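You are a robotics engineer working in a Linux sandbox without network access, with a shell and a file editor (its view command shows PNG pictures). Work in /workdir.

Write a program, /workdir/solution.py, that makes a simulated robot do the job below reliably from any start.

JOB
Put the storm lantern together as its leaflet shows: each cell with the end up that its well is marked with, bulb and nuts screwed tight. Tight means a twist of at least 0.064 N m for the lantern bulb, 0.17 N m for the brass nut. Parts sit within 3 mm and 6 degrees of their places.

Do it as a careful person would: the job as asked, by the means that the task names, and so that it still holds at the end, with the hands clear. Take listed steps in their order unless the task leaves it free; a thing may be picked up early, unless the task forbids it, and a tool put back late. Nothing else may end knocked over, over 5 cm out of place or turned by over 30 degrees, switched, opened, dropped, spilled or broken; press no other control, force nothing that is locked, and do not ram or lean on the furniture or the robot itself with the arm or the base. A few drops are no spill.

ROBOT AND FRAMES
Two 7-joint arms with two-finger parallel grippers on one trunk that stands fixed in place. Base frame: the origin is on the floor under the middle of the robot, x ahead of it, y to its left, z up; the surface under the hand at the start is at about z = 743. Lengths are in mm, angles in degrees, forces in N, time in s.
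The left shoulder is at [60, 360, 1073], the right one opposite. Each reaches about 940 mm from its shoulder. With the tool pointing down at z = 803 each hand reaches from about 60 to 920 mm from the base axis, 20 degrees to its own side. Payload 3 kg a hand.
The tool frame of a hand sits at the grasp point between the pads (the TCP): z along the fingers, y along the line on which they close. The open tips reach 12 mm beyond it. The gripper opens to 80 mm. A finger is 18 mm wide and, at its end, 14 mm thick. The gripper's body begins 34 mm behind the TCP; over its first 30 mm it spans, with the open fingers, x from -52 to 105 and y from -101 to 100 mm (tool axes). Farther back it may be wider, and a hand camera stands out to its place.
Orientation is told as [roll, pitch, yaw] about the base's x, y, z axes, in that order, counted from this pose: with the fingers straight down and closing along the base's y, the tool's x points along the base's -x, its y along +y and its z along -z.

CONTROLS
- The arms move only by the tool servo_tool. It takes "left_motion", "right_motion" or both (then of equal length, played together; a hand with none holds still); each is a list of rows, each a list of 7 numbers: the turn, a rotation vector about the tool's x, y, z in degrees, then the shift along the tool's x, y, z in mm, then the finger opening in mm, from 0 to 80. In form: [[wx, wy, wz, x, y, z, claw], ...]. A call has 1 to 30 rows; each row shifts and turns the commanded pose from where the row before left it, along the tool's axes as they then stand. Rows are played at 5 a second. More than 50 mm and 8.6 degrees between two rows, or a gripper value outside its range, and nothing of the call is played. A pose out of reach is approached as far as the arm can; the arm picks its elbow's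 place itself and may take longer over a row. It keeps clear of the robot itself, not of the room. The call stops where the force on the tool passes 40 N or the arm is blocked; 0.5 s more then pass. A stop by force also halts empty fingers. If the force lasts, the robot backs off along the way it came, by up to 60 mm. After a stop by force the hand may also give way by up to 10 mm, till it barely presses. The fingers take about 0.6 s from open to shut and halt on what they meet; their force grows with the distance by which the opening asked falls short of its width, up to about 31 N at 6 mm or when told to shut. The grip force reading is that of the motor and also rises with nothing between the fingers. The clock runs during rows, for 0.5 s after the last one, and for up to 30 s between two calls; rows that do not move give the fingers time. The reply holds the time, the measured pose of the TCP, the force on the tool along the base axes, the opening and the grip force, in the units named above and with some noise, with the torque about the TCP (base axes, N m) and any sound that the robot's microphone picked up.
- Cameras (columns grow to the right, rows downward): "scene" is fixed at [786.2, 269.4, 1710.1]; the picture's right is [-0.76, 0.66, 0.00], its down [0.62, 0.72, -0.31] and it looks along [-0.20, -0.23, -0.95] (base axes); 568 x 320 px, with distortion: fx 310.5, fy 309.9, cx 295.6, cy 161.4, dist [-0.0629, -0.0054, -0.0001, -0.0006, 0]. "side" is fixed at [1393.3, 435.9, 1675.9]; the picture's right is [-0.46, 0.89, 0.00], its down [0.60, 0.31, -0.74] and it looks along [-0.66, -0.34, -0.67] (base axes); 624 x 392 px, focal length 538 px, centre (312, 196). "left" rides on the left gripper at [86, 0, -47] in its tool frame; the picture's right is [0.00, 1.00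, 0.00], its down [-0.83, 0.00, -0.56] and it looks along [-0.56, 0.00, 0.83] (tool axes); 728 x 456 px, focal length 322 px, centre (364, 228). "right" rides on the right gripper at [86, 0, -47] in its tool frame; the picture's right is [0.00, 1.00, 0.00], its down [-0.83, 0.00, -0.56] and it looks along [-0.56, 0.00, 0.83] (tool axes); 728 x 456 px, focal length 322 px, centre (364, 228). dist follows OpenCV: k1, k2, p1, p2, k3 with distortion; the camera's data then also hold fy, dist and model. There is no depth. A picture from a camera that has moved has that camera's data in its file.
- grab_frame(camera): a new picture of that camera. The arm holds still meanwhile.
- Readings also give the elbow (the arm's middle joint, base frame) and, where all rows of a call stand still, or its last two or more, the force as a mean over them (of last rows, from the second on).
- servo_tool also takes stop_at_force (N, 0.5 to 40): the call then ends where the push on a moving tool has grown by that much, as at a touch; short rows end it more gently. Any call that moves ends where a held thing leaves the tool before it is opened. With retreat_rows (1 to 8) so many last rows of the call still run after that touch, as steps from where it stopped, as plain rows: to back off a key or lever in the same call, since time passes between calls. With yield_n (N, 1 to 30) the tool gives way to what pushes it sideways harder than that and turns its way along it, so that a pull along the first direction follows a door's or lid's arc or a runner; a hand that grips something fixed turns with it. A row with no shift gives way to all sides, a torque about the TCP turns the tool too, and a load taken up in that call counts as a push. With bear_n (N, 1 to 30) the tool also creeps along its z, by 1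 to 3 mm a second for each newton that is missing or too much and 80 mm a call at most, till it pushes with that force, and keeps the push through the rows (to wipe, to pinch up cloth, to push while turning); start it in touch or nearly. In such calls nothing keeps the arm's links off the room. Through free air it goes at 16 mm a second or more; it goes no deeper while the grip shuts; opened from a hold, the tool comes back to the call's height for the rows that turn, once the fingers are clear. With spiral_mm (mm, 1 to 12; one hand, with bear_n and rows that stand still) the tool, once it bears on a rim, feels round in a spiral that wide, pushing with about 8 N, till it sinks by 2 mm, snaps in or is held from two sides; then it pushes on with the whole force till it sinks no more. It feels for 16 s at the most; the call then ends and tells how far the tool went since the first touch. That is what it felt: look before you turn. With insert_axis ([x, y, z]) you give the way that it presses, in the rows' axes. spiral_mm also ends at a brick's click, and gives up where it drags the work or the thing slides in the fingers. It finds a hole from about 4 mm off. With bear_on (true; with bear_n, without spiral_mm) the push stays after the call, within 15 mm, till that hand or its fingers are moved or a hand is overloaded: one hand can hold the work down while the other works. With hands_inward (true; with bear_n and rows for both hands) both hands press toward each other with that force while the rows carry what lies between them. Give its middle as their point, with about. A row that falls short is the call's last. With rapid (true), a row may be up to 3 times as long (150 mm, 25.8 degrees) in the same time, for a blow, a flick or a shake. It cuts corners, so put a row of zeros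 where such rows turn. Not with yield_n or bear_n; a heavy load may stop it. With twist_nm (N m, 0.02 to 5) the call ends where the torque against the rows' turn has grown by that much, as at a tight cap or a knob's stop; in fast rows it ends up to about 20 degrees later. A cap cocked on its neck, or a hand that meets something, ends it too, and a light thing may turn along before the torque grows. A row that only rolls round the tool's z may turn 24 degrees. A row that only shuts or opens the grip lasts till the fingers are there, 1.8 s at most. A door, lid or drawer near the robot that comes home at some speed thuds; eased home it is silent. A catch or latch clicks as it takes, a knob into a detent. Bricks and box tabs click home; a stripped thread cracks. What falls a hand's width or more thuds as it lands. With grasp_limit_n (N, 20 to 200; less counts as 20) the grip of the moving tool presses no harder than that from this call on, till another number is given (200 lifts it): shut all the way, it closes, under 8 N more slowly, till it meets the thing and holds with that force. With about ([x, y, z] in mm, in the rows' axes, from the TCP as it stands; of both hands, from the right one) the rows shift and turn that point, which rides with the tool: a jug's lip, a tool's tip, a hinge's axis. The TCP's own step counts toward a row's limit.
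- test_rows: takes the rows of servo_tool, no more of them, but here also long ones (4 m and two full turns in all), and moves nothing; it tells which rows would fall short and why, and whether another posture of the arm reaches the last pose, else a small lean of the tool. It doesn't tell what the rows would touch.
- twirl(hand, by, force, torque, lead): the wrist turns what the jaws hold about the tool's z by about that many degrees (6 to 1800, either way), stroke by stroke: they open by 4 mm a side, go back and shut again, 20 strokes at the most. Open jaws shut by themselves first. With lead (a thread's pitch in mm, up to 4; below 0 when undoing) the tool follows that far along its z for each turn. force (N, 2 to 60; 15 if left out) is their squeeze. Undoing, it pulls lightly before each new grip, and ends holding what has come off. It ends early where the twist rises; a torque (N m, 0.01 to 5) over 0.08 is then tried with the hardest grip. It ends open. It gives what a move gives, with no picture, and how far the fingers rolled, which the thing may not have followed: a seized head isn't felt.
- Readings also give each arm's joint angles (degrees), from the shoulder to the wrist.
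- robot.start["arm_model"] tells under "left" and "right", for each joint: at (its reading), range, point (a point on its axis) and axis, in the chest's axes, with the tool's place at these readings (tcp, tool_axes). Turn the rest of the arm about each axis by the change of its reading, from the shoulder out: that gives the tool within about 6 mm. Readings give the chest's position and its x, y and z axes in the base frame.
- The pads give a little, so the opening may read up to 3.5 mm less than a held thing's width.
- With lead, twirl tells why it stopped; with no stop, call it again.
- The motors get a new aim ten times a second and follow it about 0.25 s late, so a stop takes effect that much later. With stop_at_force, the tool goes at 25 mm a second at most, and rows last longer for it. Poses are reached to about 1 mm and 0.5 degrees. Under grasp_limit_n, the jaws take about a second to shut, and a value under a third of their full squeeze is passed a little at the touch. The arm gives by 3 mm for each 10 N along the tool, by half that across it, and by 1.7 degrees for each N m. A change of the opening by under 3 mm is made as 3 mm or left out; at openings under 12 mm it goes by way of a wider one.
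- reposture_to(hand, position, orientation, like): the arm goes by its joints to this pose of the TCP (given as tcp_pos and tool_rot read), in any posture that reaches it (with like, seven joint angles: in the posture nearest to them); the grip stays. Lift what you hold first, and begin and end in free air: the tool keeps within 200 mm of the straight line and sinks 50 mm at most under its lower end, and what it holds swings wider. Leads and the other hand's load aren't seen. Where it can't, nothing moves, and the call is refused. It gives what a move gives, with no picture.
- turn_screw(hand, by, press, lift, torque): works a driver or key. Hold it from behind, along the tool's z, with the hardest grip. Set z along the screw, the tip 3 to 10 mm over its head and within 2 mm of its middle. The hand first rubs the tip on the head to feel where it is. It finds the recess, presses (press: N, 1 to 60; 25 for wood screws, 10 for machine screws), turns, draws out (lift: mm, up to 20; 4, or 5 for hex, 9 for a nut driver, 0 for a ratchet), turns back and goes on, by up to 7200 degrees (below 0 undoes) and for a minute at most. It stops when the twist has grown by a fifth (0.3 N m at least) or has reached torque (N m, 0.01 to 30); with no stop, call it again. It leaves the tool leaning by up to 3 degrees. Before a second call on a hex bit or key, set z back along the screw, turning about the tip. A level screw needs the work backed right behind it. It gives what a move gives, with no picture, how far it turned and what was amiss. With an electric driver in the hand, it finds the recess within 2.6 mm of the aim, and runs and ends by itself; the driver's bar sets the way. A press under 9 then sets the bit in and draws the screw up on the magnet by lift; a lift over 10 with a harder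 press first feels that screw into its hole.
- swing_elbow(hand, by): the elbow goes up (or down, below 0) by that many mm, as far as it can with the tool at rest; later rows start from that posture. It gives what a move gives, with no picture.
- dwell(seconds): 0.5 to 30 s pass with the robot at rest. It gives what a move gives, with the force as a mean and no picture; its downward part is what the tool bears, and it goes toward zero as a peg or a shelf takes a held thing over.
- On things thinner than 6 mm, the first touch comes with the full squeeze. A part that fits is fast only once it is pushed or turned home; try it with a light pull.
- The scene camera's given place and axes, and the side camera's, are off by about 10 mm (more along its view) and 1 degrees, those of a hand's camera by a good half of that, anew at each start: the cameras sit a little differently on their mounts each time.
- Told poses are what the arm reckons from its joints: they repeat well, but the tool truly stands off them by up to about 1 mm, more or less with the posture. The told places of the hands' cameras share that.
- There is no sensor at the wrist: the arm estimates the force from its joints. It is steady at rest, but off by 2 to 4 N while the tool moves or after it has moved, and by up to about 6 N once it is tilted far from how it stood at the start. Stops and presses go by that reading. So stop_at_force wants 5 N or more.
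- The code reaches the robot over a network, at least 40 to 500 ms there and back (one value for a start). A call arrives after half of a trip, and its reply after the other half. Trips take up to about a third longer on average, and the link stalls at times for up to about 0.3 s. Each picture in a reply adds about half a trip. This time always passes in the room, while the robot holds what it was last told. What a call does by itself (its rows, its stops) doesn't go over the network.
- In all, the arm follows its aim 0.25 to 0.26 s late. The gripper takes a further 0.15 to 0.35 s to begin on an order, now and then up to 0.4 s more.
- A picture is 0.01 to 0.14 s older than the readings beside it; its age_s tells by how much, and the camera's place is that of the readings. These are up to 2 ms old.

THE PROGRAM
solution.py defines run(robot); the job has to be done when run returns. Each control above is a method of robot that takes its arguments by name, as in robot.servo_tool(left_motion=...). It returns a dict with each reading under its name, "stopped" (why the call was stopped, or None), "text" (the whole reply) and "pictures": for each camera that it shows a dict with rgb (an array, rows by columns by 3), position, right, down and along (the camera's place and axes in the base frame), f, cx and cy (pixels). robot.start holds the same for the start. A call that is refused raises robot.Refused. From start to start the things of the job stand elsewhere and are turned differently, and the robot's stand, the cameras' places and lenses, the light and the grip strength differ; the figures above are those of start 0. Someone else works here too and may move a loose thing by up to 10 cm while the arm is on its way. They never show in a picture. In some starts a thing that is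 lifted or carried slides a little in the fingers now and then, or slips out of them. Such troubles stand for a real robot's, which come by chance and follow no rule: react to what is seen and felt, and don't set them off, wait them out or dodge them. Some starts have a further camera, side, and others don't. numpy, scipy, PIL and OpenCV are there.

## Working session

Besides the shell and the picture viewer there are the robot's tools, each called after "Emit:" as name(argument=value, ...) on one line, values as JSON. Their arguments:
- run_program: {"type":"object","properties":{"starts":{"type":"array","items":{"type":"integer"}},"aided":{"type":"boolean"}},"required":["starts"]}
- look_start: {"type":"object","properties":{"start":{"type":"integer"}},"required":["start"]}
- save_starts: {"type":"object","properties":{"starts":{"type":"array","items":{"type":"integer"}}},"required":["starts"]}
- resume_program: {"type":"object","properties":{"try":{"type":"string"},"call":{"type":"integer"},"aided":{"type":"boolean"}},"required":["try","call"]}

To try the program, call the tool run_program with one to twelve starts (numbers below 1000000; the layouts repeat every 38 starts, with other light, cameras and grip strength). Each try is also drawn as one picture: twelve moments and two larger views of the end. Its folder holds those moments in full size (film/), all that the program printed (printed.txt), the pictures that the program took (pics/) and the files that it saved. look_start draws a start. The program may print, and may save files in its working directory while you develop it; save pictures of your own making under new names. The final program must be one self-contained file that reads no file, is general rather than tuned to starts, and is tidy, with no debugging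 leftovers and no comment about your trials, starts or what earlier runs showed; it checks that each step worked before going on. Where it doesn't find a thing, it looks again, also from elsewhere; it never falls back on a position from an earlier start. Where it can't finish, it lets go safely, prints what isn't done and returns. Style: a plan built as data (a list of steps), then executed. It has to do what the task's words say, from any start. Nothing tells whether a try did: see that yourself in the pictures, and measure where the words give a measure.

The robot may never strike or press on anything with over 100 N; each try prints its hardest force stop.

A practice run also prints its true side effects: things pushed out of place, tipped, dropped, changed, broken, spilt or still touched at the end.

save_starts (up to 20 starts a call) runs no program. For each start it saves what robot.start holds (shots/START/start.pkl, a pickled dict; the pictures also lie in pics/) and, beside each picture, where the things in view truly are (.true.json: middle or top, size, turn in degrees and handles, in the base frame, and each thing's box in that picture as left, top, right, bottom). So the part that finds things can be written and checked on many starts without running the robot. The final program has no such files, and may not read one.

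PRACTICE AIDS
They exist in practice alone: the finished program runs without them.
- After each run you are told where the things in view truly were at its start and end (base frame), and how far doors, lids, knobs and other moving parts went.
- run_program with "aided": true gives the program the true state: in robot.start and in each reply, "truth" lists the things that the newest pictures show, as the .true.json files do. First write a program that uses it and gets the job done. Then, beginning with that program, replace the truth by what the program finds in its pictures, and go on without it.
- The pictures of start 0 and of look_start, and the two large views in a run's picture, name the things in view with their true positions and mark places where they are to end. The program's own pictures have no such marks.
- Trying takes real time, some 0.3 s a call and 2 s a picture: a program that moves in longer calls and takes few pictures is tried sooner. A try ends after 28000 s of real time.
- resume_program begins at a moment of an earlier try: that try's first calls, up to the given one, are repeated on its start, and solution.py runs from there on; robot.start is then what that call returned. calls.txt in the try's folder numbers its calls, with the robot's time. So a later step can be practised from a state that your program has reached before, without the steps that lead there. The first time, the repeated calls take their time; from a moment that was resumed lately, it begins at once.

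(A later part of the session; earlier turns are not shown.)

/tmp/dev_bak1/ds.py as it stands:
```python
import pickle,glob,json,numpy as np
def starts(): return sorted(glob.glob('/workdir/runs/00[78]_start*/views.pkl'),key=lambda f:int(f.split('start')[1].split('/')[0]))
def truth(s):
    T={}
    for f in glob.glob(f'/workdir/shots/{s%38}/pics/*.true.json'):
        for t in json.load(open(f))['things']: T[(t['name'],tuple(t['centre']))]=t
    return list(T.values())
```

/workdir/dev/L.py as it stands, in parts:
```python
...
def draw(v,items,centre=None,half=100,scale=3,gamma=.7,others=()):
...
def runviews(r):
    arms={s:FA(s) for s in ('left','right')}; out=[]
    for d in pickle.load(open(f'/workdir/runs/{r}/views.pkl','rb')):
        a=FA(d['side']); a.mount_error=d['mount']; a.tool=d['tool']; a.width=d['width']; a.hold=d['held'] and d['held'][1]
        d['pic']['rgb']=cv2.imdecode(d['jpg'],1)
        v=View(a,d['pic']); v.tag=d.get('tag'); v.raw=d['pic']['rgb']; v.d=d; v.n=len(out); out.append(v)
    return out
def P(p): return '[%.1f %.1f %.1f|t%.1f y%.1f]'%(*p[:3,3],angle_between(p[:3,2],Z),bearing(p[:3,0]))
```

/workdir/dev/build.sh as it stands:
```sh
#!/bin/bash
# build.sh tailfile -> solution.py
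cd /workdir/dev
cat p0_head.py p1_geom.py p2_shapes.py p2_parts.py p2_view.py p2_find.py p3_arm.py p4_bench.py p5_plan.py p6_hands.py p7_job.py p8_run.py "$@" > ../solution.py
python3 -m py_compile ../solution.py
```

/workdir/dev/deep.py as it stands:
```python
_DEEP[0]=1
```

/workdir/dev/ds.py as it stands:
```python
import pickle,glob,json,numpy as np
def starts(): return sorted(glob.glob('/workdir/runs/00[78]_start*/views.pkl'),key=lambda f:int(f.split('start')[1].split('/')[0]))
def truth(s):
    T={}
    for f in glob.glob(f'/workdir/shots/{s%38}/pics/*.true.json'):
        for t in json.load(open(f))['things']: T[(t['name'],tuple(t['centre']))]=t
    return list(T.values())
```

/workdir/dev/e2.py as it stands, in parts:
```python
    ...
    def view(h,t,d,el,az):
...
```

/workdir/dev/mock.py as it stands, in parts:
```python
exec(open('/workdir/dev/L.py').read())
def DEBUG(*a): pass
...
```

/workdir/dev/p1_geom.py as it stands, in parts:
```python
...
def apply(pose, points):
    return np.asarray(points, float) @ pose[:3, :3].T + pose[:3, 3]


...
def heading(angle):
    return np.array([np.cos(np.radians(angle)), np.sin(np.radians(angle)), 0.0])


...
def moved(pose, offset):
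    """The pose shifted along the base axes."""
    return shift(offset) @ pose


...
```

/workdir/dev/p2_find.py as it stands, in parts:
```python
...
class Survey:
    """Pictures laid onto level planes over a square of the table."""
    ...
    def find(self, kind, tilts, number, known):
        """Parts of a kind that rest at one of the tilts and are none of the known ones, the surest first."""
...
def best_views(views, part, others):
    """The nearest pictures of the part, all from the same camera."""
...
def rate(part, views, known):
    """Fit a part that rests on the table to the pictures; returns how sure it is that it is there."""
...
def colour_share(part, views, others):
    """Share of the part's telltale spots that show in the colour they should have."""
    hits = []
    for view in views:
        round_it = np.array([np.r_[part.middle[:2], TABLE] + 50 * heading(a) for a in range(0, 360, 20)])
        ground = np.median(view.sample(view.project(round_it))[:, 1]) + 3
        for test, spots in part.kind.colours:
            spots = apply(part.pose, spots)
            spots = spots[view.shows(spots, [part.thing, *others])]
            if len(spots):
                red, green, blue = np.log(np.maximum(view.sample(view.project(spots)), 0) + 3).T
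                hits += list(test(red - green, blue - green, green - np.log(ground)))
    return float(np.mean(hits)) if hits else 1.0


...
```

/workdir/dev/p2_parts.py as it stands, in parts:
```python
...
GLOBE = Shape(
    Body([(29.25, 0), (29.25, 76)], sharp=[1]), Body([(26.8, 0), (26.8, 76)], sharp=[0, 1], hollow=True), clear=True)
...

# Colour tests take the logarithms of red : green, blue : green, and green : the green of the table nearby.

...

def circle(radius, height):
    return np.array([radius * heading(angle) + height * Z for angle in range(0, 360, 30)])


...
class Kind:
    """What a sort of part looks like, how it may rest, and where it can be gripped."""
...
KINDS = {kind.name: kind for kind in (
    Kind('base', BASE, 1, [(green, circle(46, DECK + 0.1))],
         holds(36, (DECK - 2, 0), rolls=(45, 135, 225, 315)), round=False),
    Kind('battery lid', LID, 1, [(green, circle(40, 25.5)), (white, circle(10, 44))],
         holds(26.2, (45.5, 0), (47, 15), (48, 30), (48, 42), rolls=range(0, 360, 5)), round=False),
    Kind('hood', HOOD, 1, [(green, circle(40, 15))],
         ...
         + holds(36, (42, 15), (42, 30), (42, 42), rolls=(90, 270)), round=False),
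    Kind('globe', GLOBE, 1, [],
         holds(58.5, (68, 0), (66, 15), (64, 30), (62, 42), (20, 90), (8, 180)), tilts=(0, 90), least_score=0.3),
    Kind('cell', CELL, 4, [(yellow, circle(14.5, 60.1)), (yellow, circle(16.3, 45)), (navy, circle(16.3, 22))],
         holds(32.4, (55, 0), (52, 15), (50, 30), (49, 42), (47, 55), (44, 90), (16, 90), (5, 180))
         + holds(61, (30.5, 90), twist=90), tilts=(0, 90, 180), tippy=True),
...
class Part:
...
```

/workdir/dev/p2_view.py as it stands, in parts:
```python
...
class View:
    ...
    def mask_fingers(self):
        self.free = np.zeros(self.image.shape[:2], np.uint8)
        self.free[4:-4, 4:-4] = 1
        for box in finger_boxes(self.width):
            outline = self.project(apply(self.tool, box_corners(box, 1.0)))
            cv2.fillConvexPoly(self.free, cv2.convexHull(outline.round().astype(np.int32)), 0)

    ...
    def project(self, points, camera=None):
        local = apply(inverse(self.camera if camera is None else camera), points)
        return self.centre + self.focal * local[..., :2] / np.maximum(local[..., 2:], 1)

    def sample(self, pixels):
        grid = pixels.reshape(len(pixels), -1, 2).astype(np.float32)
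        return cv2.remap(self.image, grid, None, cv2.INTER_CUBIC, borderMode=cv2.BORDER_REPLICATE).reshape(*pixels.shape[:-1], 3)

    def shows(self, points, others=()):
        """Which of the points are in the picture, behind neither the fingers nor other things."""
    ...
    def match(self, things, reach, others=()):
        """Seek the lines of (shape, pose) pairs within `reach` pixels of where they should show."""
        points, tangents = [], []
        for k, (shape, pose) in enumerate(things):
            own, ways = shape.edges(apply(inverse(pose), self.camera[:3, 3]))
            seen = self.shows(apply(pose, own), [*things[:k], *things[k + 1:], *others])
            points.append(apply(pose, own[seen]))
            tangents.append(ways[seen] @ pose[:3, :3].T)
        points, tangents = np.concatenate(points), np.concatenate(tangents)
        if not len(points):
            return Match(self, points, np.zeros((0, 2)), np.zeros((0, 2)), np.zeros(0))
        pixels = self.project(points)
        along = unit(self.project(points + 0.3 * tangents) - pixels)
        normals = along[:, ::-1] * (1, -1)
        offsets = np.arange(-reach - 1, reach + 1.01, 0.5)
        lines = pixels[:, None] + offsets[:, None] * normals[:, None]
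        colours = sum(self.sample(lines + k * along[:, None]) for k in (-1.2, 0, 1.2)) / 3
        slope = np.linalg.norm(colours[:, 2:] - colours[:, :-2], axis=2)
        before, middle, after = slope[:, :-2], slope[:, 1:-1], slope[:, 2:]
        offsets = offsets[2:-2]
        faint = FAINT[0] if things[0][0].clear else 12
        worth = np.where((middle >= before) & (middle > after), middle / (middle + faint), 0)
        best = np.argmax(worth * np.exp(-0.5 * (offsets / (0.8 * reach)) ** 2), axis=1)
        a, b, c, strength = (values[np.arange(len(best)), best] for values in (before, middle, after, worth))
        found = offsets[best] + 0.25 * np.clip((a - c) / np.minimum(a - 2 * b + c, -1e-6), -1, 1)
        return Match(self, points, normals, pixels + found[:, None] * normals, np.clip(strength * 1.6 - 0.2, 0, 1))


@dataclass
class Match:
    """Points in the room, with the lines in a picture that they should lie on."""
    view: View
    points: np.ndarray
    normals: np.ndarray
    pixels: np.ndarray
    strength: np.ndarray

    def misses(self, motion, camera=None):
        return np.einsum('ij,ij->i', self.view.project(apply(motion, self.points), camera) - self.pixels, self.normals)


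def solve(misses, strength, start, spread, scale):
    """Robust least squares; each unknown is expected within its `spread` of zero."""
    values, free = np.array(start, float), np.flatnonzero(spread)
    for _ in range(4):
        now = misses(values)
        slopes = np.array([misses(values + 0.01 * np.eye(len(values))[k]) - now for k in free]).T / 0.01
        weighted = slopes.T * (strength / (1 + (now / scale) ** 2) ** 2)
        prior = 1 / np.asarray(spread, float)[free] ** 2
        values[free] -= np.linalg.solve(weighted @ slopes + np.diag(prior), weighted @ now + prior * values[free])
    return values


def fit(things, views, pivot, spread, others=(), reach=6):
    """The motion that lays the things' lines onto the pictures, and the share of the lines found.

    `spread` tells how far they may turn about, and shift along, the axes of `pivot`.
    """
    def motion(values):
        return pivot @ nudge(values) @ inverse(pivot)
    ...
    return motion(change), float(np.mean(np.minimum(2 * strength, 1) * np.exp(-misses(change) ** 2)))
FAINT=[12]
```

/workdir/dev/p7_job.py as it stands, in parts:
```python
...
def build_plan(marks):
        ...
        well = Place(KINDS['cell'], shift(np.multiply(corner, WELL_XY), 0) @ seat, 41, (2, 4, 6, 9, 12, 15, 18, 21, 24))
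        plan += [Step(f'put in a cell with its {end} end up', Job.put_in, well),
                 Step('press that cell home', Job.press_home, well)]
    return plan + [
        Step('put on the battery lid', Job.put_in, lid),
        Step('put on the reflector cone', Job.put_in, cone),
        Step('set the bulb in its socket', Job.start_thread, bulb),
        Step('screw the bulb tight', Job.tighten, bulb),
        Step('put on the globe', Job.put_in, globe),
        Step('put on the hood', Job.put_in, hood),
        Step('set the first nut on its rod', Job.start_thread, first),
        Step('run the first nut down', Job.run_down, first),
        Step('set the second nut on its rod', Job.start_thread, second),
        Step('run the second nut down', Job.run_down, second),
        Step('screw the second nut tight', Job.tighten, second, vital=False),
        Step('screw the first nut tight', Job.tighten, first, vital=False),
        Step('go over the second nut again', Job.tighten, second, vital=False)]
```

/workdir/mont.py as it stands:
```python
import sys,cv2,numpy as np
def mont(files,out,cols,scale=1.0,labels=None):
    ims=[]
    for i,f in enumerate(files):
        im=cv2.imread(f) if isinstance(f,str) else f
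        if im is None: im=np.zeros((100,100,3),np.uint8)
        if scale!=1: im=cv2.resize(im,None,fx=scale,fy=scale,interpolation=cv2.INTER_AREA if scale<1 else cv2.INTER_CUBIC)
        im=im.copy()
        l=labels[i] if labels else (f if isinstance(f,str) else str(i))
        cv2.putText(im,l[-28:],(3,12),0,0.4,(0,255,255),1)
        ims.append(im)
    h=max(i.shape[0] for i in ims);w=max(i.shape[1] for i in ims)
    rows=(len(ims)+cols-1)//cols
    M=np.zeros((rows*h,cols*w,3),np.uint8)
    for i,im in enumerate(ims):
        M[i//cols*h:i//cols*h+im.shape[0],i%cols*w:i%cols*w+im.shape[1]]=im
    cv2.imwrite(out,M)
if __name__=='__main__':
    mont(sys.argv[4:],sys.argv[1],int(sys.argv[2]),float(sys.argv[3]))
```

```bash
cd /workdir/dev; python3 - <<'EOF'
s=open('p2_view.py').read()
s=s.replace("FAINT=[12]\n","").replace("        faint = FAINT[0] if things[0][0].clear else 12\n","        faint = 6 if things[0][0].clear else 12\n")
open('p2_view.py','w').write(s)
s=open('p2_parts.py').read()
a=s.index("# Colour tests take"); b=s.index("def circle(")
s=s[:a]+'''@dataclass
class Colour:
    """Logarithms of ratios in a picture."""
    red: np.ndarray         # red to green
    blue: np.ndarray        # blue to green
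    light: np.ndarray       # green to that of the table nearby
    warmth: np.ndarray      # red to green, against the same of the table nearby

    def green(self):
        return self.red < -0.13

    def yellow(self):
        return (self.blue < -0.42) & (self.red > -0.05) & (self.light > -1)

    def navy(self):
        return (self.blue > -0.05) & (self.red < 0.03)

    def white(self):
        return (self.light > 0.1) & (np.abs(self.red) < 0.15) & (self.blue > -0.22)

    def shade(self):
        return (self.light < -0.3) & (self.red > -0.15)

    def plain(self):
        return (np.abs(self.light) < 0.45) & (self.red > -0.15) & (self.blue > -0.45)

    def glassy(self):
        return (self.warmth < -0.02) & (self.warmth > -0.13) & (np.abs(self.light) < 0.4)


'''+s[b:]
import re
s=re.sub(r"\((green|yellow|navy|white|shade|plain), circle",r"(Colour.\1, circle",s)
s=s.replace("Kind('globe', GLOBE, 1, [],","Kind('globe', GLOBE, 1, [(Colour.glassy, circle(27, 15)), (Colour.glassy, circle(27, 40))],").replace("tilts=(0, 90), least_score=0.3)","tilts=(0, 90), least_score=0.35)")
s=s.replace("""[(Colour.yellow, circle(14.5, 60.1)), (Colour.yellow, circle(16.3, 45)), (Colour.navy, circle(16.3, 22))],""","""
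         [(Colour.yellow, circle(14.5, 60.1)), (Colour.yellow, circle(16.3, 45)), (Colour.navy, circle(16.3, 22))],""").replace("CELL, 4, \n","CELL, 4,\n")
open('p2_parts.py','w').write(s)
s=open('p2_find.py').read()
a=s.index("        ground = np.median("); b=s.index("    return float(np.mean(hits))")
s=s[:a]+'''        ground = np.log(np.maximum(view.sample(view.project(round_it)), 0) + 3)
        ground_green, ground_red = np.median(ground[:, 1]), np.median(ground[:, 0] - ground[:, 1])
        for test, spots in part.kind.colours:
            spots = apply(part.pose, spots)
            spots = spots[view.shows(spots, [part.thing, *others])]
            if len(spots):
                red, green, blue = np.log(np.maximum(view.sample(view.project(spots)), 0) + 3).T
                hits += list(test(Colour(red - green, blue - green, green - ground_green, red - green - ground_red)))
'''+s[b:]
open('p2_find.py','w').write(s)
EOF
cat > /tmp/gl.py <<'EOF'
exec(open('/workdir/dev/L.py').read())
import glob,os
rng=np.random.default_rng(0)
for r in sorted(glob.glob('/workdir/runs/034_*'))+sorted(glob.glob('/workdir/runs/033_*')):
    r=os.path.basename(r); V=runviews(r)
    G=[[v] for v in V if v.tag=='put on the globe' and not v.d['held']][:2]
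    first=[v for v in V if v.tag][0]; S=[v for v in V if not v.tag][:20]
    for v in S: v.arm=[w for w in V if w.tag and w.d['side']==v.d['side']][0].arm if any(w.tag and w.d['side']==v.d['side'] for w in V) else v.arm; v.mask_fingers()
    out=[]
    for vs,v in [(S,first)]+[(g,g[0]) for g in G]:
        known=[Part(KINDS[k],p) for k,p,_ in v.d['parts'] if k!='globe']; gp=[p for k,p,_ in v.d['parts'] if k=='globe'][0]
        p=Part(KINDS['globe'],gp); sc=rate(p,vs,known); o=[k.thing for k in known]
        cs=colour_share(p,best_views(vs,p,o),o)
        neg=[]
        if vs is S:
            K=KINDS['globe']; K.least_score=0.05; neg=[q.score for q in Survey(S,(580,-40),440).find(K,K.tilts,3,known+[p])] or [0]
        else:
          for k in range(12):
            q=Part(KINDS['globe'],moved(gp,rng.uniform(30,120)*heading(rng.uniform(0,360)))); neg.append(rate(q,vs,known))
        out.append('%.2f c%.2f /%.2f'%(sc,cs,max(neg)))
    print(r,' || '.join(out),flush=True)
EOF
time python3 /tmp/gl.py
```

```text
034_start1 0.86 c0.88 /0.45 || 0.71 c0.96 /0.29 || 0.59 c0.96 /0.27
034_start12 0.71 c0.98 /0.41 || 0.71 c1.00 /0.15 || 0.60 c1.00 /0.06
034_start14 0.73 c0.83 /0.43 || 0.72 c0.92 /0.42 || 0.71 c0.96 /0.40
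034_start15 0.71 c0.96 /0.44 || 0.57 c1.00 /0.15 || 0.62 c1.00 /0.15
034_start16 0.67 c0.98 /0.54 || 0.73 c0.96 /0.15 || 0.64 c1.00 /0.24
034_start17 0.69 c1.00 /0.54 || 0.59 c1.00 /0.26 || 0.45 c1.00 /0.15
034_start19 0.72 c0.97 /0.56 || 0.67 c0.92 /0.18 || 0.66 c1.00 /0.13
034_start20 0.70 c0.96 /0.65 || 0.72 c0.96 /0.26 || 0.69 c0.96 /0.24
034_start21 0.65 c0.96 /0.51 || 0.72 c0.92 /0.20 || 0.66 c1.00 /0.14
034_start22 0.74 c0.97 /0.51 || 0.70 c0.92 /0.38 || 0.71 c0.96 /0.36
034_start25 0.71 c0.99 /0.56 || 0.74 c1.00 /0.14 || 0.73 c1.00 /0.10
034_start3 0.70 c0.94 /0.41 || 0.73 c1.00 /0.20 || 0.62 c1.00 /0.16
033_start10 0.62 c0.99 /0.63
033_start11 0.69 c0.90 /0.43
033_start13 0.67 c0.97 /0.60
033_start18 0.70 c1.00 /0.57
033_start2 0.85 c0.88 /0.61
033_start24 0.69 c1.00 /0.55
033_start29 0.78 c0.79 /0.50
033_start4 0.77 c0.58 /0.49
033_start5 0.77 c1.00 /0.53
033_start6 0.82 c0.58 /0.66
033_start7 0.80 c1.00 /0.48
033_start8 0.75 c0.94 /0.47
real	2m33.604s
user	2m36.618s
sys	0m3.540s
```

```bash
cd /workdir/dev; cat > /tmp/gl2.py <<'EOF'
exec(open('/workdir/dev/L.py').read())
ims=[]
for r in ['034_start20','033_start10','033_start6','033_start13','034_start17','033_start2']:
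    V=runviews(r)
    first=[v for v in V if v.tag][0]; S=[v for v in V if not v.tag][:20]
    for v in S: v.arm=[w for w in V if w.tag and w.d['side']==v.d['side']][0].arm if any(w.tag and w.d['side']==v.d['side'] for w in V) else v.arm; v.mask_fingers()
    known=[Part(KINDS[k],p) for k,p,_ in first.d['parts']]
    K=KINDS['globe']; K.least_score=0.05; F=Survey(S,(580,-40),440).find(K,K.tilts,4,known)
    print(r,[(P(q.pose),round(q.score,2),q.sights) for q in F])
    q=F[0]; v=best_views(S,q,[k.thing for k in known])[0]; ims.append(draw(v,[q.thing],half=110,scale=2))
cv2.imwrite('/tmp/a.png',np.vstack([np.hstack(ims[:3]),np.hstack(ims[3:])]))
EOF
python3 /tmp/gl2.py
```

```text
034_start20 [('[536.4 380.6 773.0|t90.0 y0.0]', 0.65, 1), ('[357.9 224.3 743.0|t0.1 y-0.0]', 0.46, 1), ('[442.8 283.7 772.4|t90.0 y180.0]', 0.47, 1), ('[673.8 195.7 771.2|t90.1 y-36.0]', 0.24, 2)]
033_start10 [('[599.9 375.8 771.7|t90.0 y-180.0]', 0.63, 1), ('[402.2 -465.1 772.6|t90.3 y180.0]', 0.55, 1), ('[464.4 -325.1 771.6|t89.9 y96.0]', 0.38, 2), ('[317.2 177.6 771.9|t90.0 y-0.0]', 0.41, 1)]
033_start6 [('[618.0 379.1 772.6|t90.3 y-0.0]', 0.66, 1), ('[571.7 327.9 743.2|t0.1 y0.0]', 0.44, 1), ('[458.1 -341.3 744.7|t0.1 y0.0]', 0.33, 3), ('[506.3 -337.2 771.3|t90.0 y-180.0]', 0.35, 3)]
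033_start13 [('[369.2 86.9 771.9|t89.7 y-180.0]', 0.6, 1), ('[986.5 49.1 742.9|t0.1 y-0.0]', 0.4, 2), ('[530.6 149.1 773.8|t90.1 y180.0]', 0.41, 2), ('[564.3 345.5 742.7|t0.2 y-0.0]', 0.49, 1)]
034_start17 [('[369.8 76.4 772.3|t89.7 y180.0]', 0.54, 1), ('[360.1 -261.3 770.9|t89.6 y180.0]', 0.39, 2), ('[369.9 133.3 772.0|t89.8 y180.0]', 0.51, 1), ('[515.0 377.8 771.5|t90.2 y180.0]', 0.45, 1)]
033_start2 [('[600.3 375.8 771.5|t89.5 y-180.0]', 0.61, 1), ('[249.8 237.9 772.0|t89.8 y0.0]', 0.54, 1), ('[479.9 -320.8 769.4|t90.2 y-84.0]', 0.39, 3), ('[794.9 140.0 771.2|t90.1 y-84.0]', 0.37, 2)]
```

View /tmp/a.png

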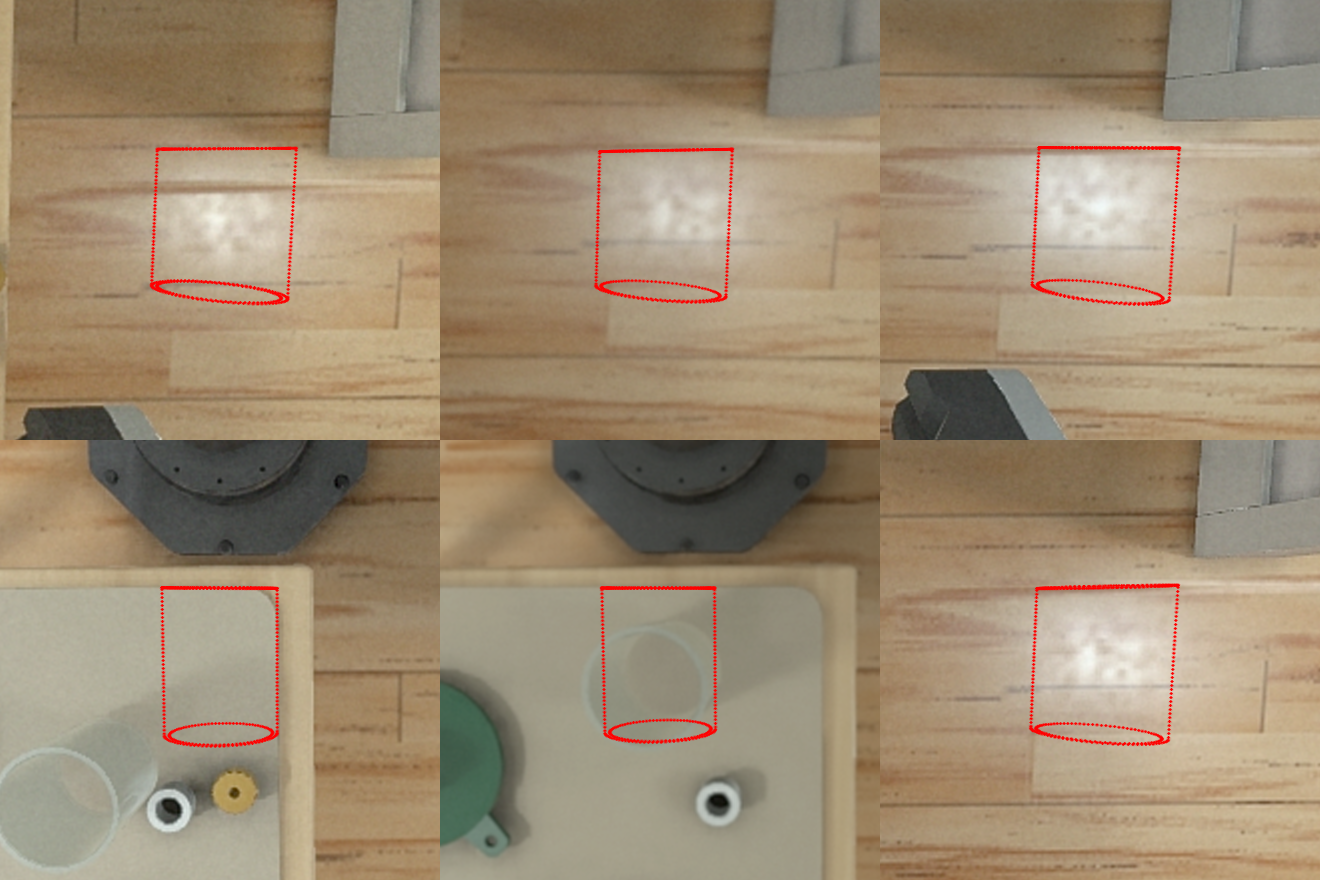

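```bash
cd /workdir/dev; sed -i 's/tilts=(0, 90), least_score=0.35)/tilts=(0, 90), least_score=0.37)/' p2_parts.py; ./build.sh dbg.py deep.py; python3 -u dry.py 2
```

```text
start 2 The lantern is put together.
    t 1172 calls 607 cpu 23 ['cal5', 'cal5', '582.8 106.9 912.8 t123.3t104.0', '582.8 106.9 912.8 t123.3t104.0', 'lay bulb', '634.6 92.4 819.9 t152.0t118.0']
```

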